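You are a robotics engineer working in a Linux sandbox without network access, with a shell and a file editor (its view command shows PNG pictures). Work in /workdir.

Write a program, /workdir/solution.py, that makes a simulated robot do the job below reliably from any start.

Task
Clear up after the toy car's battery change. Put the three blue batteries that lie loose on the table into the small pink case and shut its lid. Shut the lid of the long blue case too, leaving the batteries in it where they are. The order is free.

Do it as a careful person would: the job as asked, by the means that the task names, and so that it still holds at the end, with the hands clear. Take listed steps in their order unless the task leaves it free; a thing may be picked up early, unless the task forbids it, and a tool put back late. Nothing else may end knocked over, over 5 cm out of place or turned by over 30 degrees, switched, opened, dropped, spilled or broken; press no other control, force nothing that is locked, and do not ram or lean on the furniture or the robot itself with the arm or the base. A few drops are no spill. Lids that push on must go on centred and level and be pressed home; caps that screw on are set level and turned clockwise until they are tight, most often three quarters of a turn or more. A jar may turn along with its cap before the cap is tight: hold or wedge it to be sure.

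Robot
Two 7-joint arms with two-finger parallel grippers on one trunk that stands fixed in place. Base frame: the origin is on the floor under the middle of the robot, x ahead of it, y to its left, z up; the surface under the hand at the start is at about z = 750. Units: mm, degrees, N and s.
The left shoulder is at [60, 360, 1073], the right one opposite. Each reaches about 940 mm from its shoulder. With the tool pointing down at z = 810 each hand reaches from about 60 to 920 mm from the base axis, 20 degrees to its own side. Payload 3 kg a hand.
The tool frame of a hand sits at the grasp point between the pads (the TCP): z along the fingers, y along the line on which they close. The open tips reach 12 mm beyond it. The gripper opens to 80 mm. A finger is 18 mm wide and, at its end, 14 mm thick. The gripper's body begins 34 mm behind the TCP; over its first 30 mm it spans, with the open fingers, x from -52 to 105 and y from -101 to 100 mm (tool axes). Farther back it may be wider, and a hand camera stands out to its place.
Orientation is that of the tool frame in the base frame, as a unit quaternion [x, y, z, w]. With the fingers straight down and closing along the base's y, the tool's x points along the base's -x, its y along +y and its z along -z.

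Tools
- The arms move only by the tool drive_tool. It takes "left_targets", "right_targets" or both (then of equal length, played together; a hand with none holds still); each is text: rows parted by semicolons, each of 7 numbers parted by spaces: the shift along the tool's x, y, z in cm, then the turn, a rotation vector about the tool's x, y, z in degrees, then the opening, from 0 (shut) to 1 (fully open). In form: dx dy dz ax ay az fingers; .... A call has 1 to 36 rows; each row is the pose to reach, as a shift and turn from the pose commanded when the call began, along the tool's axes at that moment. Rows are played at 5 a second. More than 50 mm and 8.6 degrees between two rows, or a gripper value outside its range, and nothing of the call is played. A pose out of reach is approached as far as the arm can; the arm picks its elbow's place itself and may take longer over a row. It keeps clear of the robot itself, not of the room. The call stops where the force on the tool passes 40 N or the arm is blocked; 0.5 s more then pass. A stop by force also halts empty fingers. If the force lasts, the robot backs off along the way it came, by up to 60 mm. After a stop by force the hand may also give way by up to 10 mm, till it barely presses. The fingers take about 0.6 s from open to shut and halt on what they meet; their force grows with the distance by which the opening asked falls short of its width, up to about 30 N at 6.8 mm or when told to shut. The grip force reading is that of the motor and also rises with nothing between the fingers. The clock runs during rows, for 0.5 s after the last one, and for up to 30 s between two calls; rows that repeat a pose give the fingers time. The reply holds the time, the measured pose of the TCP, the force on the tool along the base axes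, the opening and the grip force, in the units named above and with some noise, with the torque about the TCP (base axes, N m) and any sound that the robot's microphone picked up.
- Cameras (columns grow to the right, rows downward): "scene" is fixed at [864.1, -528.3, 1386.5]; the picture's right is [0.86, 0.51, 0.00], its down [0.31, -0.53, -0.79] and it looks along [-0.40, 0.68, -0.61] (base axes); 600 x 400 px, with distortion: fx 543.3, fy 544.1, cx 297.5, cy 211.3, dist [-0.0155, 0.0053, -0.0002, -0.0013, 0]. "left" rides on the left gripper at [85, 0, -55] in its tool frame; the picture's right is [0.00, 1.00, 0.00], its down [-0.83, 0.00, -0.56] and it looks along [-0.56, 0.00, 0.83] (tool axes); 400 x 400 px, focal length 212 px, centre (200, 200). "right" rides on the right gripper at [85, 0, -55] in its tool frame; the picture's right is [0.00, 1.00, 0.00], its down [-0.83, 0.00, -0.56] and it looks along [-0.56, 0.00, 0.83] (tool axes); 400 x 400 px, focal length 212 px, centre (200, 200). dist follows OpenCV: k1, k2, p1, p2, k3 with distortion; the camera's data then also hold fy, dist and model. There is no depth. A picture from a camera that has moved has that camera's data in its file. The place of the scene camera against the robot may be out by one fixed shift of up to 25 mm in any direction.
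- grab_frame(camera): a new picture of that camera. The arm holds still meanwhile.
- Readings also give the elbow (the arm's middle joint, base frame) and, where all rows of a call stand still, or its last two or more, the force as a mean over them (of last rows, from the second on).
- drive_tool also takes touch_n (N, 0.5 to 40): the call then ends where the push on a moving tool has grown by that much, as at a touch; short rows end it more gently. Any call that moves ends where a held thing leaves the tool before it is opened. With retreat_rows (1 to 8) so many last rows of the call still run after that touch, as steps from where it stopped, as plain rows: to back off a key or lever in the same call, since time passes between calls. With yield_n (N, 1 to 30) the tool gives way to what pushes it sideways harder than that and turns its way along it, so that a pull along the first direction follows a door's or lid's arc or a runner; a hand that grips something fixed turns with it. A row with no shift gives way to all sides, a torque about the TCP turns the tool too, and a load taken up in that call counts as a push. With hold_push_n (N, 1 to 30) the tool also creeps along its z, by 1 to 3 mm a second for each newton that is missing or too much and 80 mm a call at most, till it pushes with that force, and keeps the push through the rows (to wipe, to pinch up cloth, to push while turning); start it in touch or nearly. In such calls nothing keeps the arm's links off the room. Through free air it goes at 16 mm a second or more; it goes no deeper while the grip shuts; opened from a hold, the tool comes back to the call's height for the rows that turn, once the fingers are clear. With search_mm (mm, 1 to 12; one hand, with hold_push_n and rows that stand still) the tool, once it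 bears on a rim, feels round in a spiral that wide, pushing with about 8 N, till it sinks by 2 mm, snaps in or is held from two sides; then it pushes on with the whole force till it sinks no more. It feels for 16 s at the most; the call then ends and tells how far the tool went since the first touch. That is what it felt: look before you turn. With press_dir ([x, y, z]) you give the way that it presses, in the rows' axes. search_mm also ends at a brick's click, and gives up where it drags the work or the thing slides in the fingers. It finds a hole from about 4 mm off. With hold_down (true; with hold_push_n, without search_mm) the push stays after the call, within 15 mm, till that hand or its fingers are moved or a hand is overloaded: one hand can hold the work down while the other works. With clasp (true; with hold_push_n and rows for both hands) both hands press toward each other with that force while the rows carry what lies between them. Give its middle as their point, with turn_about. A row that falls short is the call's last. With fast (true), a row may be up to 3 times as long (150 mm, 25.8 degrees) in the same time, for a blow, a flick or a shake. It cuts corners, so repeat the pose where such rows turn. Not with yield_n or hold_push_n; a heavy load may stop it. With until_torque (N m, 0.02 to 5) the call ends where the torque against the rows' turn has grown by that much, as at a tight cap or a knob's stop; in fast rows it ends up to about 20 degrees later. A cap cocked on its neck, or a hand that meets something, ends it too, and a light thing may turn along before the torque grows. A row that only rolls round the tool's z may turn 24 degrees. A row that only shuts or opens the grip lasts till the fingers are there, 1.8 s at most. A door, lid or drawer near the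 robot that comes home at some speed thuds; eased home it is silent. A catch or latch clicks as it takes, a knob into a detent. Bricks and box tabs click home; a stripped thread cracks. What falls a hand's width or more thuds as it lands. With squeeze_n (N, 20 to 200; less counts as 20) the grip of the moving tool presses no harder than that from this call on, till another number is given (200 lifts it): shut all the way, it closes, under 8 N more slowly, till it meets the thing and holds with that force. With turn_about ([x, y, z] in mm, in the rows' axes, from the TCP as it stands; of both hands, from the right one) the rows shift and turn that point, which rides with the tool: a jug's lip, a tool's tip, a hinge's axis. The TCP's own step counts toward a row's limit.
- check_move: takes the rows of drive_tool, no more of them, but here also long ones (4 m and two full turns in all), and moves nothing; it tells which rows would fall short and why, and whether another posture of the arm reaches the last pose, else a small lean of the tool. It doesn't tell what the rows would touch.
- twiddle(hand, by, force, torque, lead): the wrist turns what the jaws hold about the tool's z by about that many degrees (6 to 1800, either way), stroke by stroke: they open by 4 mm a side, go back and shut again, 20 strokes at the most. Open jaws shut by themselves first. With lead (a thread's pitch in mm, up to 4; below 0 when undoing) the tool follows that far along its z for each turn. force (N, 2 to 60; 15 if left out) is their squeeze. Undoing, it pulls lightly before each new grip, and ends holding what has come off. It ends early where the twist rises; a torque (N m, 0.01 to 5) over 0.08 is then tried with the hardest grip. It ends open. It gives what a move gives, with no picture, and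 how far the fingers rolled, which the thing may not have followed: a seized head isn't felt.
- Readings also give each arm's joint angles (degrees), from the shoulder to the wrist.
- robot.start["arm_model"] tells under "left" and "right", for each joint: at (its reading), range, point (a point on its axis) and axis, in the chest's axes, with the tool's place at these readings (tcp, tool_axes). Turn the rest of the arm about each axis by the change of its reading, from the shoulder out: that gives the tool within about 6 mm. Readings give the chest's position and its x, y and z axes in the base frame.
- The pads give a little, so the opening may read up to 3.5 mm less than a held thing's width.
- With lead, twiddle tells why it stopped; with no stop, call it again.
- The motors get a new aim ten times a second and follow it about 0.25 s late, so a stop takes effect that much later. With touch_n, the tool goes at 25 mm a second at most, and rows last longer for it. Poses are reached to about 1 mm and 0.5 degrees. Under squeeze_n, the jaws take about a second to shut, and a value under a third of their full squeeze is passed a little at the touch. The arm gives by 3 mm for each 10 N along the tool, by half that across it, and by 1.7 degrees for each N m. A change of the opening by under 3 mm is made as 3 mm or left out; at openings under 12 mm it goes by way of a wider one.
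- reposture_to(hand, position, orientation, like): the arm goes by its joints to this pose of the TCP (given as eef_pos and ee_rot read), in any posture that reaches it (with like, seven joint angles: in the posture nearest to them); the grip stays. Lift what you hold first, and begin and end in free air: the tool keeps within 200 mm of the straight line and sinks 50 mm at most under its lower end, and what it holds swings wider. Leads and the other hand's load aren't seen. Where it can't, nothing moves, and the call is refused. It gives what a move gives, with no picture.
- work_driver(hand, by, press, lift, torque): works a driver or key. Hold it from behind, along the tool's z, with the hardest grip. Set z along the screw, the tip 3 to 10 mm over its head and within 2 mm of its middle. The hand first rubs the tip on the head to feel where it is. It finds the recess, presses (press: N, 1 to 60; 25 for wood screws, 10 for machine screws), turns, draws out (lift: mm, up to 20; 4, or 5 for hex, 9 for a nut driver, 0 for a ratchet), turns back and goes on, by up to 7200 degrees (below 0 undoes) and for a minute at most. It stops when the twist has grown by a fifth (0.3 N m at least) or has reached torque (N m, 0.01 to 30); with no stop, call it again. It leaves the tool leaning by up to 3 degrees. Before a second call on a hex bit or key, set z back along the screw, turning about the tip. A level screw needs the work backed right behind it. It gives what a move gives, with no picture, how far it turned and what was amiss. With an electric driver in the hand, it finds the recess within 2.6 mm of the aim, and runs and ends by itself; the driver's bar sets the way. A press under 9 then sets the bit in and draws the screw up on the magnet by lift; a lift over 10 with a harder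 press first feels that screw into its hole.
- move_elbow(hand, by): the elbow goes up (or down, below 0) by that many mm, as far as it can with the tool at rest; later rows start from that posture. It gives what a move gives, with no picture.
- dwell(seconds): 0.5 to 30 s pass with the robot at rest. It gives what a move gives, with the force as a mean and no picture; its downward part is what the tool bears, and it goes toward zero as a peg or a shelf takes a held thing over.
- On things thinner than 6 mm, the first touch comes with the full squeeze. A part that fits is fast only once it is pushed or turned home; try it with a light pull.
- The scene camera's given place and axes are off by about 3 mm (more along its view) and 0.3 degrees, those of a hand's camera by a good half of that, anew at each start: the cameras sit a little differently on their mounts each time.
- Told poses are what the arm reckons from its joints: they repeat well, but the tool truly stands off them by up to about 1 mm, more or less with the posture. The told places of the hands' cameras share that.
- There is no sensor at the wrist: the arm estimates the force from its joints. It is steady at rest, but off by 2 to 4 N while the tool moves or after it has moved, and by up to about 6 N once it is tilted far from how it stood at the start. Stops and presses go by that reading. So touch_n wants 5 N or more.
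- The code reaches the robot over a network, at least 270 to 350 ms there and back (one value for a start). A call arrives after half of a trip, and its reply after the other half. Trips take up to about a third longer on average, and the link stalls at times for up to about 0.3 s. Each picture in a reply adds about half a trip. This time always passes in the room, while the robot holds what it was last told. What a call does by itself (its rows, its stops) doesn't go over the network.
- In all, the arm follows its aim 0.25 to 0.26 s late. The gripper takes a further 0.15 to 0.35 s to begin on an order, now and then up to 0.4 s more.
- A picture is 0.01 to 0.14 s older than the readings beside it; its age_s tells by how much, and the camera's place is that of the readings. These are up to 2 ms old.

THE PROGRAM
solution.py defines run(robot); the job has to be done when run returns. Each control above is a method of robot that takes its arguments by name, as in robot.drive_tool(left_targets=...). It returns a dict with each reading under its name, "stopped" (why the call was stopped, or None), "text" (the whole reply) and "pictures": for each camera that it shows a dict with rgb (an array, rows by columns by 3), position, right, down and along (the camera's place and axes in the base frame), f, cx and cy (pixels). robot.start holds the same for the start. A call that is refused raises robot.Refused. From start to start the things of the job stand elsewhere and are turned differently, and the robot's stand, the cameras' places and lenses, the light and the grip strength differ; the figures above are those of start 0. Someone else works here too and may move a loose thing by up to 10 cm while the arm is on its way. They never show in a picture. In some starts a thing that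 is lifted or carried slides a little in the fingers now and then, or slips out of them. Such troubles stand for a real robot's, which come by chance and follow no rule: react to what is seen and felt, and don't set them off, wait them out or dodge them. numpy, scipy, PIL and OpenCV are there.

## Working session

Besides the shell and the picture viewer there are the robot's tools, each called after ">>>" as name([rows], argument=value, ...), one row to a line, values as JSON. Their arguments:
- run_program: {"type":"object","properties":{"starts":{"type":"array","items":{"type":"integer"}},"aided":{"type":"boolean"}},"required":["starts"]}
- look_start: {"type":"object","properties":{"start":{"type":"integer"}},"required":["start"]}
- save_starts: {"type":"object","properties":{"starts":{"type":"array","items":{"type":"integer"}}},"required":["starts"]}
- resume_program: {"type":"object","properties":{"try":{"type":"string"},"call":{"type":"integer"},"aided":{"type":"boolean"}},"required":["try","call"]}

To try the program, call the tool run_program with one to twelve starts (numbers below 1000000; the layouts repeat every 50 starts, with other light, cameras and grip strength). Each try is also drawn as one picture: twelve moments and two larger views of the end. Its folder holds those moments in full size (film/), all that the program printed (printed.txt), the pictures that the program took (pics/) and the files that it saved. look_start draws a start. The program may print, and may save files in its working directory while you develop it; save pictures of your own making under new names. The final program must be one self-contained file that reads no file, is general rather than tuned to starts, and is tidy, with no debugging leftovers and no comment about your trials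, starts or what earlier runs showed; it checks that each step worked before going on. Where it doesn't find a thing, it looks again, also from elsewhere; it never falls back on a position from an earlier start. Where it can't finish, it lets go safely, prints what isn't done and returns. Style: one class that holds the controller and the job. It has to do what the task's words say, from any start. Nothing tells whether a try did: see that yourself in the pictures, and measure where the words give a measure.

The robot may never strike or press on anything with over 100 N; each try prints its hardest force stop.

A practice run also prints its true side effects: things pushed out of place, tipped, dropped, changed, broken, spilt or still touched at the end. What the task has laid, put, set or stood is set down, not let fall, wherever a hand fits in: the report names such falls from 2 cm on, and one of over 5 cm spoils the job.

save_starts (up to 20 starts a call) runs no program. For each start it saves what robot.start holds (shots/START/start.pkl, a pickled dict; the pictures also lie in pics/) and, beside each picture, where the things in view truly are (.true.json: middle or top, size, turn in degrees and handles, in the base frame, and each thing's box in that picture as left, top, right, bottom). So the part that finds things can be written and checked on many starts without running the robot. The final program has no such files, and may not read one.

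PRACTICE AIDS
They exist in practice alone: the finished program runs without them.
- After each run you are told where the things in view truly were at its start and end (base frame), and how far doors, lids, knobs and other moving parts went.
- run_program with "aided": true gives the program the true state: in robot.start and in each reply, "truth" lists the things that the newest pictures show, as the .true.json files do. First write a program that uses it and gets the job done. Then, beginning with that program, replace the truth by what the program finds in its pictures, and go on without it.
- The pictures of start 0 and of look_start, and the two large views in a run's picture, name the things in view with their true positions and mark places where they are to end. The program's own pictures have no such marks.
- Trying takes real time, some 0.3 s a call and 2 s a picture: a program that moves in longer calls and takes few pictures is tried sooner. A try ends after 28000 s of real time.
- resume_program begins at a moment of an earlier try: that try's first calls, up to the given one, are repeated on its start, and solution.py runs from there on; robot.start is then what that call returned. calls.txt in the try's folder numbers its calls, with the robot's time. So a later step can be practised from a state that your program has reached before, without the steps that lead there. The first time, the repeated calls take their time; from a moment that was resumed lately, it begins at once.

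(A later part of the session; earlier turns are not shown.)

View /workdir/runs/015_start31/film.png

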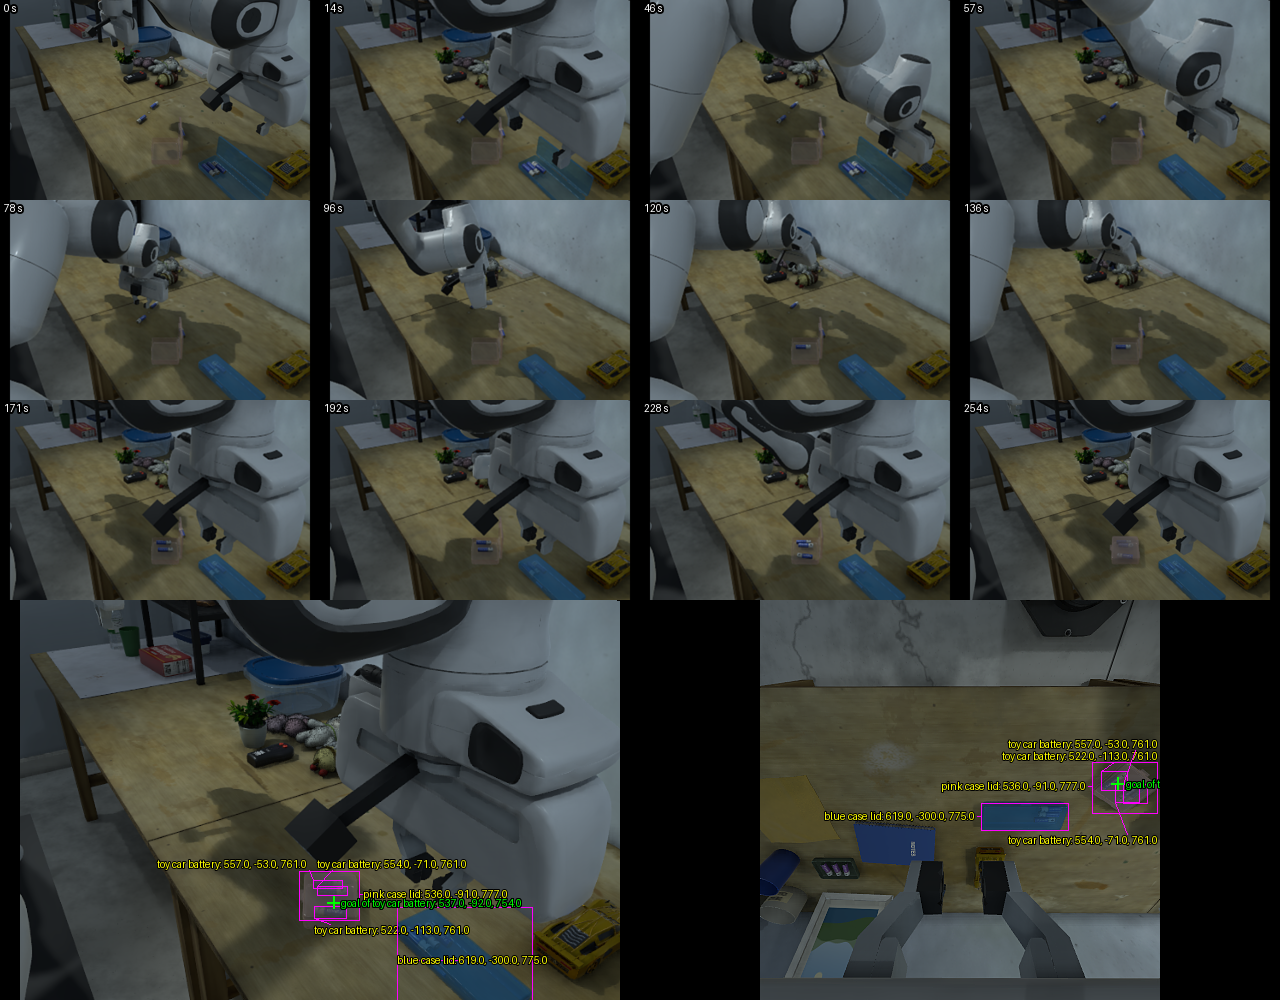

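```bash
cd /workdir; ls runs/015_start31 runs/015_start31/pics; cat runs/015_start31/calls.txt | cut -c1-150; sed -n 420,800p solution.py
```

```text
runs/015_start31:
calls.txt
film
film.png
pics
printed.txt
solution.py

runs/015_start31/pics:
000_left.json
000_left.png
000_right.json
000_right.png
000_scene.json
000_scene.png
003_left.json
003_left.png
006_left.json
006_left.png
008_left.json
008_left.png
012_right.json
012_right.png
015_right.json
015_right.png
017_right.json
017_right.png
020_right.json
020_right.png
022_right.json
022_right.png
033_right.json
033_right.png
036_right.json
036_right.png
039_right.json
039_right.png
046_right.json
046_right.png
049_right.json
049_right.png
055_right.json
055_right.png
058_right.json
058_right.png
061_right.json
061_right.png
067_right.json
067_right.png
070_right.json
070_right.png
076_right.json
076_right.png
080_left.json
080_left.png
083_left.json
083_left.png
089_left.json
089_left.png
092_left.json
092_left.png
098_left.json
098_left.png
100_left.json
100_left.png
102_left.json
102_left.png
105_left.json
105_left.png
113_left.json
113_left.png
1 1.8 s reposture_to
2 3.5 s reposture_to
3 3.8 s grab_frame
4 7.4 s reposture_to
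5 7.7 s grab_frame
6 11.1 s reposture_to
7 11.4 s grab_frame
8 14.2 s reposture_to
9 16.4 s reposture_to
10 16.8 s grab_frame
11 20.3 s reposture_to
12 20.6 s grab_frame
13 24.0 s reposture_to
14 24.4 s grab_frame
15 37.3 s reposture_to
16 37.7 s grab_frame
17 40.8 s drive_tool
18 41.1 s grab_frame
19 45.5 s drive_tool
20 50.6 s drive_tool
21 53.4 s drive_tool
22 54.5 s drive_tool
23 57.1 s drive_tool
24 62.3 s reposture_to
25 62.6 s grab_frame
26 71.0 s reposture_to
27 71.3 s grab_frame
28 77.5 s drive_tool
29 77.8 s grab_frame
30 82.4 s drive_tool
31 84.0 s drive_tool
32 87.0 s drive_tool
33 95.7 s reposture_to
34 96.0 s grab_frame
35 102.2 s drive_tool
36 102.6 s grab_frame
37 107.4 s drive_tool
38 108.6 s drive_tool
39 110.1 s drive_tool
40 112.9 s drive_tool
41 113.2 s grab_frame
42 120.4 s reposture_to
43 120.7 s grab_frame
44 126.9 s drive_tool
45 127.2 s grab_frame
46 131.8 s drive_tool
47 133.4 s drive_tool
48 136.4 s drive_tool
49 141.6 s reposture_to
50 141.9 s grab_frame
51 148.2 s drive_tool
52 148.5 s grab_frame
53 153.8 s drive_tool
54 156.1 s drive_tool
55 157.5 s drive_tool
56 160.3 s drive_tool
57 160.6 s grab_frame
58 170.7 s reposture_to
59 173.9 s reposture_to
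60 174.2 s grab_frame
61 180.7 s drive_tool
62 181.0 s grab_frame
63 187.0 s drive_tool
64 188.7 s drive_tool
65 191.7 s drive_tool
66 197.0 s reposture_to
67 197.3 s grab_frame
68 203.8 s drive_tool
69 204.1 s grab_frame
70 209.3 s drive_tool
71 210.5 s drive_tool
72 212.2 s drive_tool
73 215.0 s drive_tool
74 215.3 s grab_frame
75 218.7 s reposture_to
76 219.1 s grab_frame
77 225.2 s reposture_to
78 225.5 s grab_frame
79 228.4 s drive_tool
80 228.8 s grab_frame
81 233.1 s drive_tool
82 238.8 s drive_tool
83 241.8 s drive_tool
84 242.8 s drive_tool
85 245.2 s drive_tool
86 250.5 s reposture_to
87 250.8 s grab_frame
88 254.3 s reposture_to

    @staticmethod
    def least_cost(plans):
        return min((plan.cost for plan in plans), default=MAX_COST)

    def plan_pick(self, prospects):
        """The best grasp on any loose battery, given the prospects of packing it."""
        return self.cheapest([self.plan_grasp(battery, prospects) for battery in self.loose],
                             "no loose battery can be reached")

    def plan_grasp(self, battery, prospects):
        """Grasp across the battery, also askew, or by its ends; best so that it can go straight to the case."""
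        flip, skew, pitch, roll, shift, room = combinations(
            (0, 180), (0, 12, -12, 25, -25, 38, -38, 90), np.arange(-30, 51, 10), (0, 5, -5), (0, 8, -8), (9, 5))
        by_ends = skew == 90
        cos, sin, _ = heading(np.where(by_ends, 0, skew)).T
        width = 2 * np.where(by_ends, BATTERY_HALF, BATTERY_RADIUS)
        opening = (width + 2 * TIP[0] * abs(sin)) / cos + 2 * room
        turn = tool_turn(battery[2] + flip + skew, pitch, roll)
        grasp = lifted(battery, 0.0) + np.outer(shift, heading(battery[2])) - turn[:, :, 2] * (TIP[2] - 5)
        point = lifted(grasp, self.floor_at(battery) + 1.8 + self.tip_reach(turn, opening, -UP))
        cost = (np.where(by_ends, 1.5 + abs(shift) * MAX_COST, (skew / 25) ** 2) + abs(roll) / 8
                + abs(shift) / 12 + (9 - room) / 6 + abs(pitch - EASY_PITCH) / 40)
        hands = dict.fromkeys(HANDS, RELAY_COST)
        for plan in prospects:
            onward = plan.cost - self.least_cost(prospects) + abs(pitch - plan.pitch) / 20
            hands[plan.hand] = np.where(by_ends | (pitch > 10), RELAY_COST, np.minimum(onward, RELAY_COST))
        return self.choose(hands, [self.obstacles(without=battery)], dict(anchor=battery),
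                           path=point[:, None], turn=turn, opening=opening, cost=cost, width=width)

    def plan_delivery(self):
        """Pack the held battery, or set it down first where a better grip on it would pay."""
        plan = self.plan_packing(self.grip, self.cases["pink"])
        return plan if plan and plan.cost < self.grip.prospect + RELAY_COST + 1 else self.plan_staging()

    def plan_packing(self, grip, pose):
        """Lay the battery square to the hinge of the pink case at that pose; None if the grip cannot.

        The case is filled from its far end: a battery that is not the last shoves the others
        up, to leave the fingers room for the next. Where they have none, they stop at the rim.
        """
        if grip.width > BATTERY_HALF:
            return None
        (foot, axes), _ = self.case_frames("pink", pose)
        filled = [lifted(other, TABLE) - foot for other in self.packed] or [foot - self.arms[grip.hand].points[0]]
        onward = axes[0] * np.copysign(1.0, np.sum(filled, axis=0) @ axes[0])
        on_floor = combinations(np.arange(-25.0, 26.0, 2.5), (-8.0, -4.0, 0.0, 6.0), WALL)
        at_rim = combinations(np.arange(-40.0, 41.0, 5.0), (-6.0, 0.0), CASES["pink"].height + 1.5)
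        along, back, level = np.hstack([on_floor, at_rim])
        spots = foot + np.column_stack([along, back, level]) @ [onward, axes[1], UP]
        shoves, cost = np.zeros_like(spots), 3.0 * (level > WALL)
        if not self.packed:
            cost += np.where(along < 7, np.inf, abs(25 - along) / 12)
        elif len(self.packed) < BATTERY_COUNT - 1:
            aslant = 2 * (BATTERY_HALF - BATTERY_RADIUS) * abs(heading(self.packed[0][2]) @ onward)
            shoves = np.outer(np.maximum(8.0 - max(aslant - 9.0, 0.0) - along, 0.0) * (level == WALL), onward)
        scenes = [self.obstacles({"pink": pose}, hollow=True, touch=touch) for touch in (2.5, None)]
        return self.plan_laying(grip, spots, shoves, cost, pose[2] + np.arange(-16, 17, 8), scenes,
                                dict(anchor=pose, case="pink"))

    def plan_staging(self):
        """Lay the battery on a free patch of the table where either hand can take it well."""
        spots = np.column_stack(combinations(np.arange(420.0, 700.0, 40), np.arange(-160.0, 241.0, 40), TABLE))
        obstacles = self.obstacles()
        cost = norm(spots - [520, 0, TABLE]) / 200 + 4 * (1 - ramp(self.room(spots, obstacles), 40, 130))
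        best = np.argsort(cost)[:10]
        plan = self.plan_laying(self.grip, spots[best], np.zeros((10, 3)), cost[best], np.arange(-180, 180, 30),
                                [obstacles], dict(case=None))
        plan = self.cheapest([plan], "there is no free place for the battery")
        plan.anchor = lifted(plan.spot, 0.0)
        return plan

    def plan_laying(self, grip, spots, shoves, spot_costs, yaws, scenes, facts):
        """Lower a held battery over one of the spots till it, or else a finger, meets the floor."""
        index, yaw, pitch, roll = combinations(
            np.arange(len(spots)), yaws, np.arange(-30, 51, 5), np.arange(-24, 25, 6))
        turn = tool_turn(yaw, pitch, roll)
        middle, axis = turn @ grip.middle, turn @ grip.axis
        hang = BATTERY_RADIUS * norm(axis[:, :2]) + BATTERY_HALF * abs(axis[:, 2]) - middle[:, 2]
        depth = np.maximum(hang, self.tip_reach(turn, grip.width, -UP))
        drop = depth + middle[:, 2] - BATTERY_RADIUS + spots[index, 2] - spots[:, 2].min()
        point = spots[index] - lifted(middle, -depth)
        cost = spot_costs[index] + drop / 6 + abs(roll) / 12 + abs(yaw - np.median(yaws)) / np.ptp(yaws)
        cost += 6 * ramp(drop, MAX_DROP - 6, MAX_DROP)
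        laid = np.column_stack([spots[index, :2], bearing(axis)])
        for other in self.packed:
            cost += 14 * ramp(-self.battery_gap(other, laid), -4.0, 4.0)
        return self.choose({grip.hand: 0.0}, scenes, dict(facts, middle=grip.middle), grip,
                           path=np.stack([point, point + shoves[index]], axis=1), turn=turn,
                           opening=np.full(len(turn), grip.width), cost=cost, drop=drop, pitch=pitch,
                           spot=spots[index])

    def plan_fetching(self):
        """Take the pink case by its lid, beside the tab, and slide it a little to where packing is easiest."""
        pose, goals = self.cases["pink"], []
        for arm, twist, share in itertools.product(self.arms.values(), (0, -NUDGE_TURN, NUDGE_TURN), (1.0, 0.5)):
            way = arm.points[0, :2] - pose[:2]
            goal = pose + [*(way / norm(way) * NUDGE * share), twist, 0.0]
            if self.room(self.case_model("pink", goal)["pink"][0], self.obstacles({"pink": None})).min() > 3:
                cost = self.least_cost(self.packing_prospects(goal)) + abs(twist) / 50
                goals.append(SimpleNamespace(pose=goal, cost=cost))
        goal = self.cheapest(goals, "there is no room to move it").pose
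        flip, pitch, roll, along = combinations((0, 180), np.arange(-30, 46, 15), (0, 8, -8), (32.0, -32.0))
        turn, path = tool_turn(pose[2] + 90 + flip, pitch, roll), []
        for place in (pose, goal):
            _, (hinge, axes) = self.case_frames("pink", place)
            path.append(hinge + np.outer(along, axes[0]) + [0, CASES["pink"].width - 4, LID_DEPTH / 2] @ axes)
        plan = self.choose(dict.fromkeys(HANDS, 0.0), [self.obstacles()], dict(anchor=pose, goal=goal),
                           path=np.stack(path, axis=1), turn=turn, opening=np.full(len(turn), 50.0),
                           cost=abs(pitch) / 40 + abs(roll) / 6)
        return self.cheapest([plan], "its lid cannot be reached")

    def plan_shutting(self, name):
        """A path of the fingertips from behind the lid, round the hinge, and down onto its front."""
        pose, case = self.cases[name], CASES[name]
        skew, pitch, along, lever = combinations(
            np.arange(-180, 180, 20), np.arange(-30, 41, 10), (0, 0.18, -0.18, 0.36, -0.36), (0.77, 0.88))
        turn = tool_turn(pose[2] + skew, pitch)
        angles = np.append(np.linspace(max(pose[3], 12.0), 12.0, 8), 0.0)
        path, scenes = [], []
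        for angle in angles:
            _, (hinge, axes) = self.case_frames(name, [*pose[:3], angle])
            standoff = LID_DEPTH + self.tip_reach(turn, 0.0, -axes[2])
            radius = lever * case.width - TIP[2] * turn[:, :, 2] @ axes[1]
            place = np.column_stack([along * case.length, radius, standoff])
            if not path:
                path.append(hinge + (place + [0, 0, 18]) @ axes)
                scenes.append(self.obstacles())
            path.append(hinge + place @ axes)
            scenes.append(self.obstacles({name: [*pose[:3], angle]}, lid_touch=name))
        path[-2] = lifted(path[-1], path[-2][:, 2])
        cost = abs(pitch) / 25 + abs(along) * 4 + abs(wrap(skew, 180)) / 120 + 6 * (lever - lever.min())
        plan = self.choose(dict.fromkeys(HANDS, 0.0), scenes, dict(anchor=pose), path=np.stack(path, axis=1),
                           turn=turn, opening=np.zeros(len(turn)), cost=cost)
        return self.cheapest([plan], "its lid cannot be reached")

    def plan_look(self, target, height, facing=None):
        """A tool pose at that height whose camera is aimed at a place on the table."""
        yaw, pitch = combinations(np.arange(-180, 180, 20), (-10, 5, 20, 34))
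        turn = tool_turn(yaw + (facing or 0.0), pitch)
        camera, sight = turn @ CAMERA_PLACE, turn @ CAMERA_AXIS
        reach = (TABLE - height - camera[:, 2]) / sight[:, 2]
        point = lifted(target, TABLE) - sight * reach[:, None] - camera
        cost = abs(pitch - 20) / 20 + (abs(yaw) / 60 if facing is not None else 0.0)
        plan = self.choose(dict.fromkeys(HANDS, 0.0), [[]], {}, path=point[:, None], turn=turn,
                           opening=np.zeros(len(turn)), cost=cost)
        return self.cheapest([plan], "the place is too far to look at")

    @staticmethod
    def cheapest(plans, complaint):
        plans = [plan for plan in plans if plan]
        if not plans:
            raise RuntimeError(complaint)
        return min(plans, key=lambda plan: plan.cost)

    def choose(self, hands, scenes, facts, grip=None, **options):
        """The cheapest option that a hand can reach and that is clear, as a plan; or None.

        Each option has a path of the TCP, a turn, an opening and a cost; hands maps the hands
        to their extra costs, and scenes lists the obstacles for each point of the path.
        """
        path, turn = options["path"], options["turn"]
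        repeat = sum(2 * np.exp(-(norm(path[:, 0] - miss.path[0]) / 8) ** 2
                                - (norm(norm(turn - miss.turn)) / 0.4) ** 2) for miss in self.misses)
        best, limit = None, MAX_COST
        for hand, extra in hands.items():
            wrist = self.wrist_places(hand, path, turn)
            stretch = norm(wrist - self.arms[hand].points[0]).max(axis=1)
            costs = (options["cost"] + extra + repeat + 0.4 * (hand not in self.hands_out)
                     + np.where(stretch > FULL_STRETCH, np.inf, 3 * ramp(stretch, EASY_STRETCH, FULL_STRETCH) ** 2))
            for batch in np.array_split(np.argsort(costs), 1 + path[..., 0].size // 150):
                batch = batch[costs[batch] < limit]
                if not len(batch):
                    break
                points = self.tool_points(options["opening"][batch], grip) @ turn[batch].transpose(0, 2, 1)
                clear_height = TRAVEL_FLOOR - points[..., 2].min(axis=1)
                hover = lifted(path[batch, 0], np.maximum(path[batch, 0, 2], clear_height))
                costs[batch] += np.max([self.crowding(points + path[batch, k, None], wrist[batch, k], scene)
                                        for k, scene in enumerate(scenes)], axis=0)
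                batch, hover = batch[costs[batch] < limit], hover[costs[batch] < limit]
                if not len(batch):
                    continue
                joints, awkward = self.postures(hand, [hover, path[batch, 0], path[batch, -1]], turn[batch])
                costs[batch] += awkward
                k = costs[batch].argmin()
                if costs[batch[k]] < limit:
                    best = SimpleNamespace(hand=hand, hover=hover[k], joints=joints[k], **facts,
                                           **{key: values[batch[k]] for key, values in options.items()})
                    best.cost = limit = costs[batch[k]]
        return best

    # ------------------------------------------------------------------ clearance

    @staticmethod
    def sample_hand():
        """Points on the shut hand, and for each the finger that it is on: +1, -1 or 0 for none."""
        def shell(boxes, spacing):
            points = np.vstack([box_points(box, spacing) for box in boxes])
            buried = (points[:, None] > boxes[:, 0] - UP) & (points[:, None] < boxes[:, 1])
            return points[~buried.all(axis=-1).any(axis=-1)]

        finger, body = shell(FINGER_BOXES, 6.5), shell(BODY_BOXES, 17.0)
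        return (np.vstack([finger, finger * [1, -1, 1], body]),
                np.repeat([1.0, -1.0, 0.0], [len(finger), len(finger), len(body)]))

    def tool_points(self, openings, grip=None):
        """For each opening the points of the hand in the tool frame, then those of what it holds."""
        points, finger = self.hand_points
        points = points + np.multiply.outer(np.outer(openings / 2, finger), [0.0, 1.0, 0.0])
        if grip is None:
            return points
        load = self.battery_rings(grip.middle, grip.axis, np.linspace(-1, 1, 5) * BATTERY_HALF).reshape(-1, 3)
        return np.concatenate([points, np.tile(load, (len(points), 1, 1))], axis=1)

    @staticmethod
    def tip_reach(turn, opening, direction):
        """How far the fingertips stand out beyond the TCP in a direction."""
        x, y, z = (direction @ turn).T
        return TIP[0] * abs(x) + (TIP[1] + opening / 2) * abs(y) + TIP[2] * z

    def obstacles(self, poses=(), without=None, hollow=False, touch=None, lid_touch=None):
        """Boxes round the cases, their lids and the batteries; poses overrides those of the cases.

        A box's touch is the cost of fingers on it, None if they must keep off. They are free to
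        touch the lid that lid_touch names. With hollow the pink case is four walls, and with touch
        also the batteries in it.
        """
        def box(origin, axes, low, high, touch=None):
            return SimpleNamespace(middle=origin + np.add(low, high) / 2 @ axes, axes=axes,
                                   half=np.subtract(high, low) / 2, touch=touch)

        boxes = []
        for name, pose in {**self.cases, **dict(poses)}.items():
            if pose is None:
                continue
            case, (base, lid) = CASES[name], self.case_frames(name, pose)
            x, y, z = case.length / 2, case.width / 2, case.height
            on_lid, front = 0.0 if name == lid_touch else None, case.width + TAB_REACH
            boxes += [box(*lid, [-x, 0, 0], [x, front, LID_DEPTH], on_lid),
                      box(*lid, [-TAB_HALF, 0, -TAB_REACH], [TAB_HALF, front, 0], on_lid)]
            if hollow and name == "pink":
                boxes += [box(*base, [-x, at, -z], [x, at + WALL, z]) for at in (-y, y - WALL)]
                boxes += [box(*base, [at, -y, -z], [at + WALL, y, z]) for at in (-x, x - WALL)]
            else:
                boxes.append(box(*base, [-x, -y, -z], [x, y, z]))
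        half = np.array([BATTERY_HALF, BATTERY_RADIUS, BATTERY_RADIUS])
        for batteries, cost in ((self.loose, None), (self.packed if touch else [], touch)):
            boxes += [box(lifted(pose, self.floor_at(pose) + BATTERY_RADIUS),
                          np.array([heading(pose[2]), heading(pose[2] + 90), UP]), -half, half, cost)
                      for pose in batteries if pose is not without]
        return boxes

    @staticmethod
    def gap(points, box):
        """Distance of points from a box, negative inside it."""
        beyond = abs((points - box.middle) @ box.axes.T) - box.half
        return norm(np.maximum(beyond, 0.0)) + np.minimum(np.maximum.reduce(np.moveaxis(beyond, -1, 0).copy()), 0.0)

    def clutter_gap(self, points):
        """Distance of points from the things on the table that are no part of the job."""
        cells = np.clip((points[..., :2] - MAP[0, 0]) // MAP_STEP, 0, np.array(MAP.shape[:2]) - 1).astype(int)
        return np.maximum(self.clutter[cells[..., 0], cells[..., 1]], points[..., 2] - CLUTTER_TOP)

    def room(self, points, obstacles):
        """Distance of points from the nearest obstacle or clutter."""
        return np.min([self.clutter_gap(points), *(self.gap(points, box) for box in obstacles)], axis=0)

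    def crowding(self, points, wrists, obstacles):
        """Cost of each posed hand for being near to things, infinite where it would hit one."""
        points = np.concatenate([points, wrists[:, None]], axis=1)
        finger, padding = np.zeros(points.shape[1], bool), np.zeros(points.shape[1])
        sides = self.hand_points[1]
        finger[:len(sides)], padding[:len(sides)], padding[-1] = sides != 0, 3.0 * (sides == 0), WRIST_RADIUS
        cost = 3 * ramp(-(self.clutter_gap(points) - padding).min(axis=1), -10.0, 30.0)
        gaps = [(points[..., 2] - padding)[:, padding > 0].min(axis=1) - TABLE]
        low, high = points.min(axis=0), points.max(axis=0)
        for box in obstacles:
            near = self.gap((low + high) / 2, box) - norm(high - low) / 2 - padding < 20.0
            near &= low[:, 2] - padding < box.middle[2] + box.half @ abs(box.axes[:, 2]) + 20.0
            gap = self.gap(points[:, near], box) - padding[near]
            if box.touch is not None:
                cost += box.touch * ramp(-gap[:, finger[near]].min(axis=1, initial=np.inf), -3.0, 7.0)
                gap = gap[:, ~finger[near]]
            gaps.append(gap.min(axis=1, initial=np.inf))
        return cost + np.where(np.min(gaps, axis=0) < 1.0, np.inf, 2.5 * np.exp(-np.abs(gaps) / 4).sum(axis=0))

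    # ------------------------------------------------------------------ kinematics

    @staticmethod
    def read_arm(start, hand):
        """An arm's joint axes, limits and tool pose at the start, in the base frame."""
        model = {key: np.array(value, float) for key, value in start["arm_model"][hand].items()}
        chest, axes = np.array(start["chest position"]), np.array(start["chest axes"])
        return SimpleNamespace(
            at=model["at"], low=model["range"][:, 0] + JOINT_MARGIN, high=model["range"][:, 1] - JOINT_MARGIN,
            points=chest + model["point"] @ axes, axes=model["axis"] @ axes / norm(model["axis"])[:, None],
            tcp=chest + model["tcp"] @ axes, turn=Rotation.from_matrix((model["tool_axes"] @ axes).T).as_matrix())

    def wrist_places(self, hand, path, turn):
        """Where the wrist is along each path, if it is swung towards the shoulder."""
        axis = turn[:, None, :, 2]
        on_axis = path - WRIST_BACK * axis
        aside = self.arms[hand].points[0] - on_axis
        aside -= axis * (aside * axis).sum(axis=-1, keepdims=True)
        return on_axis + WRIST_ASIDE * aside / norm(aside)[..., None]

    @staticmethod
    def forward(arm, joints):
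        """TCP, tool turn and Jacobian (per radian, lengths in levers) for rows of joints."""
        turn, shift = np.tile(np.eye(3), (len(joints), 1, 1)), np.zeros((len(joints), 3))
        points, axes = [], []
        for point, axis, change in zip(arm.points, arm.axes, (joints - arm.at).T):
            points.append(turn @ point + shift)
            axes.append(turn @ axis)
            turn = turn @ Rotation.from_rotvec(np.outer(change, axis), degrees=True).as_matrix()
            shift = points[-1] - turn @ point
        tcp = turn @ arm.tcp + shift
        jacobian = np.concatenate([np.cross(axes, tcp - np.array(points)) / LEVER, axes], axis=-1)
        return tcp, turn @ arm.turn, jacobian.transpose(1, 2, 0)

    @staticmethod
    def joint_step(jacobian, error):
        """The damped least-squares change of the joints."""
        across = jacobian.transpose(0, 2, 1)
        return (across @ np.linalg.solve(jacobian @ across + 1e-3 * np.eye(6), error[..., None]))[..., 0]

    def postures(self, hand, stations, turn):
        """Joints at the first station, and the cost of reaching all in order: infinite if impossible."""
        arm = self.arms[hand]
        joints = np.tile(EASY_POSTURE, (len(turn), 1))
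        joints[:, 0] = bearing(stations[0] - arm.points[0]) * np.sign(arm.axes[0, 2])
        rest = self.forward(arm, joints)[1].transpose(0, 2, 1) @ turn
        twist = np.degrees(np.arctan2(rest[:, 1, 0] - rest[:, 0, 1], rest[:, 0, 0] + rest[:, 1, 1]))
        middle = (arm.low[6] + arm.high[6]) / 2
        joints[:, 6] = middle + wrap(twist * np.sign(arm.axes[6] @ arm.turn[:, 2]) - middle)
        solved, costs = [], []
        for points in stations:
            for _ in range(40):
                joints = np.clip(joints, arm.low, arm.high)
                tcp, now, jacobian = self.forward(arm, joints)
                askew = Rotation.from_matrix(turn @ now.transpose(0, 2, 1)).as_rotvec()
                error = np.hstack([(points - tcp) / LEVER, askew])
                if norm(error).max() < 1e-3:
                    break
                step = self.joint_step(jacobian, error)
                blocked = np.where(step > 0, joints >= arm.high, joints <= arm.low)
                step = self.joint_step(jacobian * ~blocked[:, None], error)
                joints = joints + np.degrees(step / np.maximum(1.0, abs(step).max(axis=1, keepdims=True) / 0.3))
            room = np.minimum(joints - arm.low, arm.high - joints).min(axis=1)
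            solved.append(joints)
            strain = 1 - ramp(room, 0, 15) + abs(joints[:, [2, 4]]).sum(axis=1) / 150
            costs.append(np.where(norm(error) > 3e-3, np.inf, strain))
        return solved[0], np.max(costs, axis=0)

    # ------------------------------------------------------------------ moving

    def pose(self, hand):
        turn = Rotation.from_quat(self.readings[f"{hand}_ee_rot"]).as_matrix()
        return np.array(self.readings[f"{hand}_eef_pos"]), turn

    def width(self, hand):
        return self.readings[f"{hand}_grip_width"]

    def take_reply(self, reply):
        """Keep the readings of a move, listening for a latch and feeling for a lost battery."""
        self.readings = reply
        self.clicked |= "click" in str(reply.get("heard"))
        if self.grip and self.width(self.grip.hand) < BATTERY_RADIUS:
            self.grip, self.loose = None, []
            raise RuntimeError("the battery slipped out of the fingers")

    def drive(self, hand, points, turn=None, step=30.0, **options):
        """Move the TCP straight from point to point, taking on the turn on the way to the first."""
        start, axes = self.pose(hand)
        twist = np.zeros(3) if turn is None else Rotation.from_matrix(axes.T @ turn).as_rotvec(degrees=True)
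        rows, last = [], np.zeros(6)
        for point in points:
            goal = np.concatenate([(point - start) @ axes / 10, twist])
            count = 1 + int(max(norm((goal - last)[:3]) * 10 / step, norm((goal - last)[3:]) / 6.0))
            rows += list(np.linspace(last, goal, count + 1)[1:])
            last = goal
```

```bash
cd /workdir; sed -n 800,1179p solution.py
```

```text
            last = goal
        fingers = self.openings[hand] / FULL_OPENING
        text = "; ".join(" ".join(f"{value:.3f}" for value in (*row, fingers)) for row in rows)
        self.take_reply(self.robot.drive_tool(**{f"{hand}_targets": text}, **options))

    def set_fingers(self, hand, opening):
        self.openings[hand] = min(opening, FULL_OPENING)
        self.drive(hand, [self.pose(hand)[0]] * 2)

    def lower(self, hand, point, turn):
        """Come down on a point, slowly at the end, until a touch; returns the distance left."""
        height = 0.7 * max(self.pose(hand)[0][2] - point[2], 0.0)
        levels = [height, *np.linspace(min(height, 17.5), 0.0, 8)]
        self.drive(hand, [point + UP * level for level in levels], turn, step=12.0, touch_n=TOUCH)
        return norm(self.pose(hand)[0] - point)

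    def rise(self, hand):
        """Lift the hand straight up to where it can travel."""
        point, turn = self.pose(hand)
        grip = self.grip if self.grip and self.grip.hand == hand else None
        lack = TRAVEL_FLOOR - point[2] - (self.tool_points(np.array([self.width(hand)]), grip)[0] @ turn[2]).min()
        if lack > 8.0:
            self.drive(hand, [point + UP * min(level, lack) for level in (5.0, 15.0, 30.0, lack)], step=20.0)

    def travel(self, hand, point, turn, joints=None):
        """Bring a hand to a pose high over the table, with the other one out of the way."""
        for other in self.hands_out - {hand}:
            self.park(other)
        self.hands_out.add(hand)
        self.swing(hand, point, turn, joints)

    def park(self, hand):
        x, y, z, yaw, pitch = PARKED
        self.swing(hand, np.array([x, HANDS[hand] * y, z], float), tool_turn(HANDS[hand] * yaw, pitch))
        self.hands_out.discard(hand)

    def swing(self, hand, point, turn, joints=None):
        """Rise, then go to a pose by the joints."""
        self.rise(hand)
        if joints is None:
            joints = self.postures(hand, [point[None]], turn[None])[0][0]
        self.take_reply(self.robot.reposture_to(
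            hand=hand, position=point.tolist(), orientation=Rotation.from_matrix(turn).as_quat().tolist(),
            like=joints.tolist()))
        if norm(self.pose(hand)[0] - point) > 10.0:
            raise RuntimeError(f"the {hand} hand did not get to its place")

    # ------------------------------------------------------------------ pictures

    def look_at(self, target, height, facing=None):
        """A view of a place from that height, if possible from in front of a lid with that heading."""
        plan = self.plan_look(target, height, facing)
        self.travel(plan.hand, plan.hover, plan.turn, plan.joints)
        return self.look(plan.hand)

    def look(self, hand):
        """A view from a hand's camera, with the hand and what it holds blanked out."""
        view = self.make_view(hand, self.robot.grab_frame(camera=hand)["pictures"][hand])
        point, turn = self.pose(hand)
        view.turn, view.origin = turn, view.origin + turn @ self.mounts.get(hand, np.zeros(3))
        fingers = [(box_points(box) + [0, self.width(hand) / 2, 0]) * [1, side, 1]
                   for box in FINGER_BOXES for side in (1, -1)]
        self.blank(view, [point + solid @ turn.T for solid in (*fingers, box_points(BODY_BOXES[0]))], 3)
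        if self.grip and self.grip.hand == hand:
            self.track_grip(view, point, turn)
            held = self.battery_rings(point + turn @ self.grip.middle, turn @ self.grip.axis)
            self.blank(view, [held.reshape(-1, 3)], 20)
        return view

    def calibrate(self, hand, views):
        """Find how the camera sits on its mount from the outline of the fingers, and mend the views."""
        point, turn = self.pose(hand)
        outline = 1 - 2 * np.max([view.backdrop for view in views], axis=0)
        outline[int(self.project(views[-1], point + turn @ [TIP[0], 0, -14])[1]):] = 0.0
        view = self.with_evidence(views[-1], outline)
        fingers = [np.array([(x, side * (y + self.width(hand) / 2), z) for x in (-8, 8) for y, z in shape])
                   for shape in FINGER_SHAPE for side in (1, -1)]
        shift = self.fit([view], lambda shift: dict(seen=[point + (part - shift) @ turn.T for part in fingers]),
                         np.zeros(3), (2, 0.7))[0]
        self.mounts[hand] = shift * (norm(shift) < 9.0)
        for view in views:
            view.origin = view.origin + view.turn @ self.mounts[hand]

    def make_view(self, hand, picture):
        """Turn a picture into maps of evidence: +1 for a thing, -1 against, 0 where hidden.

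        Colours are taken as log ratios against the wood, which cancels shadows and cast.
        """
        light = np.log(cv2.GaussianBlur(picture["rgb"].astype(np.float32), (0, 0), 0.8) + 2)
        chroma = light[..., [0, 2]] - light[..., [1]]
        sample = chroma[:len(chroma) * 3 // 5:3, ::3].reshape(-1, 2)
        usual = self.wood.setdefault(hand, np.median(sample, axis=0))
        red, blue = (sample - usual).T
        alike = (abs(red + blue / 3) < 0.04) & (abs(blue) < 0.15)
        wood = np.median(sample[alike], axis=0) if alike.mean() > 0.1 else usual
        red, blue = cv2.split(cv2.resize(chroma - wood, None, fx=FINE, fy=FINE))
        rosy, grey = red + blue / 3, blue - 2 * red
        covered = ramp(grey, 0.17, 0.33)
        teal = ramp(-rosy, 0.05, 0.13) * ramp(-red - 0.55 * blue, -0.05, 0.03) * ramp(blue, 0.08, 0.22)
        label = ramp(blue, 0.42, 0.58) * ramp(rosy, -0.14, -0.08)
        pink = ramp(rosy, 0.025, 0.065) * ramp(blue, -0.12, -0.02) * (1 - ramp(rosy, 0.22, 0.3))
        bare = 1 - covered
        clear = bare * np.maximum(pink, (1 - ramp(abs(rosy), 0.06, 0.1)) * ramp(blue, -0.4, -0.25))
        return SimpleNamespace(
            origin=picture["position"], f=picture["f"] * FINE,
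            axes=np.array([picture["right"], picture["down"], picture["along"]]),
            centre=np.array([picture["cx"], picture["cy"]]) * FINE - 0.5,
            backdrop=np.maximum(2 * clear - 1, teal),
            maps=dict(pink=(2 * pink - 1) * bare, blue=teal - bare * (1 - teal),
                      label=label - bare - teal, white=covered - 1.5 * label - bare - teal,
                      clear=2 * clear - 1, seen=np.ones_like(bare)))

    @staticmethod
    def with_evidence(view, evidence):
        """A copy of a view that has this as its only map."""
        return SimpleNamespace(**{**vars(view), "maps": dict(seen=evidence)})

    def blank(self, view, solids, margin):
        """Mark what some solids cover as hidden."""
        window, mask = self.outline(view, solids, margin)
        hidden = cv2.dilate(mask, np.ones((2 * margin + 1,) * 2, np.uint8)) > 0
        for evidence in view.maps.values():
            evidence[window][hidden] = 0.0

    @staticmethod
    def project(view, points):
        """Pixels of base-frame points; those behind the camera land far outside."""
        local = (points - view.origin) @ view.axes.T
        return view.centre + view.f * local[..., :2] / np.maximum(local[..., 2:], 5.0)

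    def sample(self, view, name, points):
        """One kind of evidence at a grid of points; 0 outside the picture."""
        return cv2.remap(view.maps[name], self.project(view, points).astype(np.float32), None, cv2.INTER_LINEAR)

    def table_map(self, views, name, height):
        """One kind of evidence on a level plane, averaged over the views; 0 where unseen."""
        points = lifted(MAP, height)
        total, weights = 0.0, 1e-12
        for view in views:
            weight = 1 / ((points - view.origin) ** 2).sum(axis=-1)
            total += weight * self.sample(view, name, points)
            weights += weight * self.sample(view, "seen", points)
        return (total / weights).astype(np.float32)

    def outline(self, view, solids, pad=0):
        """The pixels covered by convex solids: a window of the picture and a mask in it.

        A solid given as two rings is a tube, of which only the outer side counts.
        """
        size = np.array(view.maps["seen"].shape[::-1])
        corners = [np.clip(self.project(view, solid.reshape(-1, 3)), -2000, 3000) for solid in solids]
        every = np.concatenate(corners)
        low = np.clip(every.min(axis=0) - pad - 1, 0, size - 1).astype(int)
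        high = np.clip(every.max(axis=0) + pad + 2, low + 1, size).astype(int)
        mask = np.zeros((high - low)[::-1], np.uint8)
        for solid, points in zip(solids, corners):
            points = ((points - low) * 16).astype(np.int32)
            cv2.fillConvexPoly(mask, cv2.convexHull(points), 1, shift=4)
            for end in (0, 1) if solid.ndim == 3 else ():
                if (view.origin - solid[end, 0]) @ (solid[end, 0] - solid[1 - end, 0]) > 0:
                    cv2.fillConvexPoly(mask, points.reshape(2, -1, 2)[end], 0, shift=4)
        return np.s_[low[1]:high[1], low[0]:high[0]], mask

    def support(self, views, parts):
        """Evidence summed over the outlines of parts, which maps a map's name to solids."""
        total = 0.0
        for view, (name, solids) in itertools.product(views, parts.items()):
            window, mask = self.outline(view, solids)
            total += cv2.mean(view.maps[name][window], mask)[0] * cv2.countNonZero(mask)
        return total

    def fit(self, views, model, pose, steps, rounds=150):
        """The pose near the given one whose outline has most support, and that support."""
        pose = np.array(pose, float)
        for step in steps:
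            simplex = pose + np.vstack([np.zeros(len(pose)), step * np.eye(len(pose))])
            best = optimize.minimize(
                lambda p: -self.support(views, model(p)), pose, method="Nelder-Mead",
                options=dict(initial_simplex=simplex, maxfev=rounds, xatol=step / 20, fatol=np.inf))
            pose = best.x
        return pose, -best.fun

    def outline_evidence(self, views, name, solids):
        """Evidence within an outline and in a band round it, for all pixels that are seen."""
        within, around = [], []
        for view in views:
            window, mask = self.outline(view, solids, pad=12)
            evidence, seen = view.maps[name][window], view.maps["seen"][window] > 0
            inner, outer = (cv2.dilate(mask, np.ones((n, n), np.uint8)) for n in (9, 25))
            within.append(evidence[seen & (mask > 0)])
            around.append(evidence[seen & (outer > inner)])
        return np.concatenate(within), np.concatenate(around)

    def agreement(self, views, name, solids):
        """Mean evidence within an outline less what spills round it: 1 for a perfect match."""
        within, around = self.outline_evidence(views, name, solids)
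        if min(len(within), len(around)) < 100:
            return 0.0
        return within.mean() - 2 * np.maximum(around, 0).mean()

    # ------------------------------------------------------------------ shapes

    @staticmethod
    def case_frames(name, pose):
        """Origin and axes (as rows) of a case's base and of its lid, whose origin is the hinge."""
        back, along = heading(pose[2]), heading(pose[2] - 90)
        foot = np.array([pose[0], pose[1], TABLE])
        hinge = foot + back * CASES[name].width / 2 + UP * CASES[name].height
        cos, sin, _ = heading(np.clip(pose[3], 0.0, LID_STOP))
        return ((foot, np.array([along, back, UP])),
                (hinge, np.array([along, UP * sin - back * cos, UP * cos + back * sin])))

    def case_model(self, name, pose):
        """Base and lid as two convex solids with rounded corners."""
        case = CASES[name]
        (foot, base_axes), (hinge, lid_axes) = self.case_frames(name, pose)
        round_off = heading(np.repeat([0, 90, 180, 270], 4) + np.tile([0.01, 30, 60, 89.99], 4))
        rim = np.sign(round_off) * (np.array([case.length, case.width, 0]) / 2 - CORNER) + CORNER * round_off
        face = rim - BEVEL * round_off
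        base = np.vstack([face, rim + UP * BEVEL, rim + UP * case.height])
        lid = np.vstack([rim, face + UP * (LID_DEPTH - BEVEL)]) + [0, case.width / 2, 0]
        return {name: [foot + base @ base_axes, hinge + lid @ lid_axes]}

    @staticmethod
    def battery_rings(middle, axis, stations=(-BATTERY_HALF, WHITE_FROM, BATTERY_HALF)):
        """Rings of points round a battery: at its foot, where blue meets white, and at its top."""
        side = np.cross(axis, UP)
        side /= norm(side)
        ring = middle + BATTERY_RADIUS * heading(np.arange(0, 360, 30))[:, :2] @ [side, np.cross(axis, side)]
        return np.array([ring + axis * at for at in stations])

    def battery_model(self, middle, axis):
        """The blue and the white part of a battery as tubes; its bright ends mirror the room."""
        rings = self.battery_rings(middle, axis, (1 - BATTERY_HALF, WHITE_FROM, BATTERY_HALF - 2))
        return {"label": [rings[:2]], "white": [rings[1:]]}

    def lying_model(self, floor, pose, beside=None):
        """The parts of a battery that lies on a floor, joined to those of others beside it."""
        parts = self.battery_model(lifted(pose, floor + BATTERY_RADIUS), heading(pose[2]))
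        return {name: solids + (beside[name] if beside else []) for name, solids in parts.items()}

    @staticmethod
    def battery_gap(pose, others):
        """Free distance between a lying battery and each of some others."""
        reach, axis = BATTERY_HALF - BATTERY_RADIUS, heading(pose[2])[:2]
        stations = np.linspace(-reach, reach, 9)[:, None]
        theirs = others[:, None, :2] + stations * heading(others[:, 2])[:, None, :2] - pose[:2]
        nearest = np.clip(theirs @ axis, -reach, reach)[..., None] * axis
        return norm(theirs - nearest).min(axis=1) - 2 * BATTERY_RADIUS

    # ------------------------------------------------------------------ finding things

    def case_match(self, name, views, pose):
        return self.agreement(views, name, self.case_model(name, pose)[name])

    def fit_case(self, name, views, pose):
        """The best-fitting pose near the given one; a lid that may well be upright is taken to be so."""
        pose, support = self.fit(views, partial(self.case_model, name), pose, (6, 2))
        if pose[3] > 80:
            place, upright = self.fit(views, lambda p: self.case_model(name, [*p, 90.0]), pose[:3], (2,))
            if upright > 0.985 * support:
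                pose = [*place, 90.0]
        return np.array([pose[0], pose[1], wrap(pose[2]), np.clip(pose[3], 0.0, LID_STOP)])

    def refit_case(self, name, views, last):
        """The pose of a case if the views show it about where it was last; else None."""
        pose = self.fit_case(name, views, last)
        stays = norm(pose[:2] - last[:2]) < 15 and abs(wrap(pose[2] - last[2])) < 15
        return pose if stays and self.case_match(name, views, pose) > GOOD_MATCH else None

    def case_is_gone(self, name, view):
        """Whether a view that takes in the place of a case fails to show it there."""
        solids = self.case_model(name, self.cases[name])[name]
        in_view = self.sample(view, "seen", np.array(solids[:1])).mean() > 0.6
        return in_view and self.agreement([view], name, solids) < 0.2

    def find_case(self, name, views, lid, near=None):
        """The pose of a case whose lid is at about that angle, or None; with near, sought round there."""
        case = CASES[name]
        colour = np.maximum(self.table_map(views, name, TABLE + case.height / 2), 0)
        heat = ndimage.uniform_filter(colour, int(case.width / MAP_STEP))
        if near is not None:
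            heat *= norm(MAP - near[:2]) < 200
        found = []
        for _ in range(3):
            if heat.max() < 0.2:
                break
            seed = MAP[np.unravel_index(heat.argmax(), heat.shape)]
            heat *= norm(MAP - seed) > case.length
            tries = [self.fit(views, lambda p: self.case_model(name, [*p, lid]), [*seed, turn], (20,), rounds=45)
                     for turn in range(0, 360, 30)]
            found += [self.fit_case(name, views, [*pose, lid]) for pose, _ in sorted(tries, key=lambda t: -t[1])[:2]]
        found = [pose for pose in found if self.case_match(name, views, pose) > GOOD_MATCH]
        return max(found, key=lambda pose: self.support(views, self.case_model(name, pose)), default=None)

    def find_batteries(self, views, near, radius):
        """Poses of the batteries outside the blue case; with near, only those within radius of it."""
        label, white = (self.table_map(views, name, TABLE + WALL / 2 + BATTERY_RADIUS) for name in ("label", "white"))
        blobs, _ = ndimage.label((label > 0.2) & ~self.within("blue", MAP))
        areas = np.bincount(blobs.ravel()) * MAP_STEP ** 2
        seeds = (blobs > 0) & ((areas > 120) & (areas < 2500))[blobs]
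        if near is not None:
            seeds &= norm(MAP - near[:2]) < radius + BATTERY_HALF
        spots = MAP[ndimage.binary_dilation(seeds, iterations=2)]
        spot, turn = combinations(np.arange(len(spots)), np.arange(0.0, 360.0, 10.0))
        along, across = heading(turn)[:, :2], heading(turn + 90)[:, :2]
        poses = np.column_stack([spots[spot] + along * (BATTERY_HALF - WHITE_FROM) / 2, turn])

        def score(evidence, stations):
            cells = [(poses[:, :2] + along * ahead + across * aside - MAP[0, 0]).T / MAP_STEP
                     for ahead, aside in itertools.product(stations, (-4.5, 0.0, 4.5))]
            return np.mean([ndimage.map_coordinates(evidence, cell, order=1) for cell in cells], axis=0)

        found = []
        blue, pale = score(label, (-21, -15, -9, -3, 3)), score(white, (14, 20))
        quality = np.where((blue > 0.25) & (pale > -0.3), 0.7 * blue + 0.3 * pale, 0.0)
        while quality.max(initial=0.0) > 0.25:
            guess = poses[quality.argmax()]
            trial = self.add_battery(views, found, guess)
            for taken in (guess, trial[-1]):
                quality[self.battery_gap(taken, poses) < -4] = 0.0
            apart = all(self.battery_gap(one, other[None])[0] > -4 for one, other in itertools.combinations(trial, 2))
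            if apart and self.is_battery(views, trial[-1]):
                found = trial
        return found

    def add_battery(self, views, found, guess):
        """The poses found and one more; neighbours are fitted in turn, so that they share out their blob."""
        poses = [*found, guess]
        group = np.flatnonzero(self.battery_gap(guess, np.array(poses)) < 3 * BATTERY_RADIUS)[::-1]
        for k in list(group) * min(len(group), 3):
            floor, beside = self.floor_at(poses[k]), None
            for other in group[group != k]:
                beside = self.lying_model(floor, poses[other], beside)
            model = partial(self.lying_model, floor, beside=beside)
            poses[k] = self.fit(views, model, poses[k], (3, 1), rounds=80)[0]
        return poses

    def is_battery(self, views, pose):
        """Whether a fitted battery is wholly in view, blue enough, and packed or on clear ground."""
        parts = self.lying_model(self.floor_at(pose), pose)
        rings = np.concatenate(parts["label"] + parts["white"])
        whole = [view for view in views if self.sample(view, "seen", rings).mean() > 0.9]
        if not whole:
            return False
        blue = self.outline_evidence(whole, "label", parts["label"])[0].mean()
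        ground = self.outline_evidence(whole, "clear", [rings.reshape(-1, 3)])[1].mean()
        return blue > 0.35 and (self.within("pink", pose) or blue + ground > 0.7)

    def find_clutter(self, views):
        """For each cell of the map its distance from other things on the table, negative within them."""
        clear, blue = (np.array([self.sample(view, name, lifted(MAP, TABLE + 15)) for view in views])
                       for name in ("clear", "blue"))
        taken = (clear.min(axis=0) < -0.5) & (np.maximum(clear, blue).max(axis=0) < 0.5)
        taken &= ~self.within("pink", MAP) & ~self.within("blue", MAP)
        taken = ndimage.uniform_filter(taken.astype(np.float32), 25) > 0.45
        return (ndimage.distance_transform_edt(~taken) - ndimage.distance_transform_edt(taken)) * MAP_STEP

    def track_grip(self, view, point, turn):
        """Follow the held battery if it has slid or tilted between the pads."""
        grip = self.grip
        view = self.with_evidence(view, 2 * np.maximum(view.maps["label"], 0) - view.maps["seen"])

        def moved(change):
            return (grip.middle + [change[0], 0.0, change[1]],
                    Rotation.from_euler("y", 2.5 * change[2], degrees=True).apply(grip.axis))

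        def misfit(change):
            middle, axis = moved(change)
            label = self.battery_model(point + turn @ middle, turn @ axis)["label"]
            return 12 * change @ change - self.support([view], dict(seen=label))

        simplex = np.vstack([np.zeros(3), 3 * np.eye(3)])
        change = optimize.minimize(misfit, np.zeros(3), method="Nelder-Mead", options=dict(initial_simplex=simplex)).x
        if norm(change) > 3.5:
            grip.middle, grip.axis = moved(change)


def run(robot):
    BatteryTidier(robot).do_job()
```

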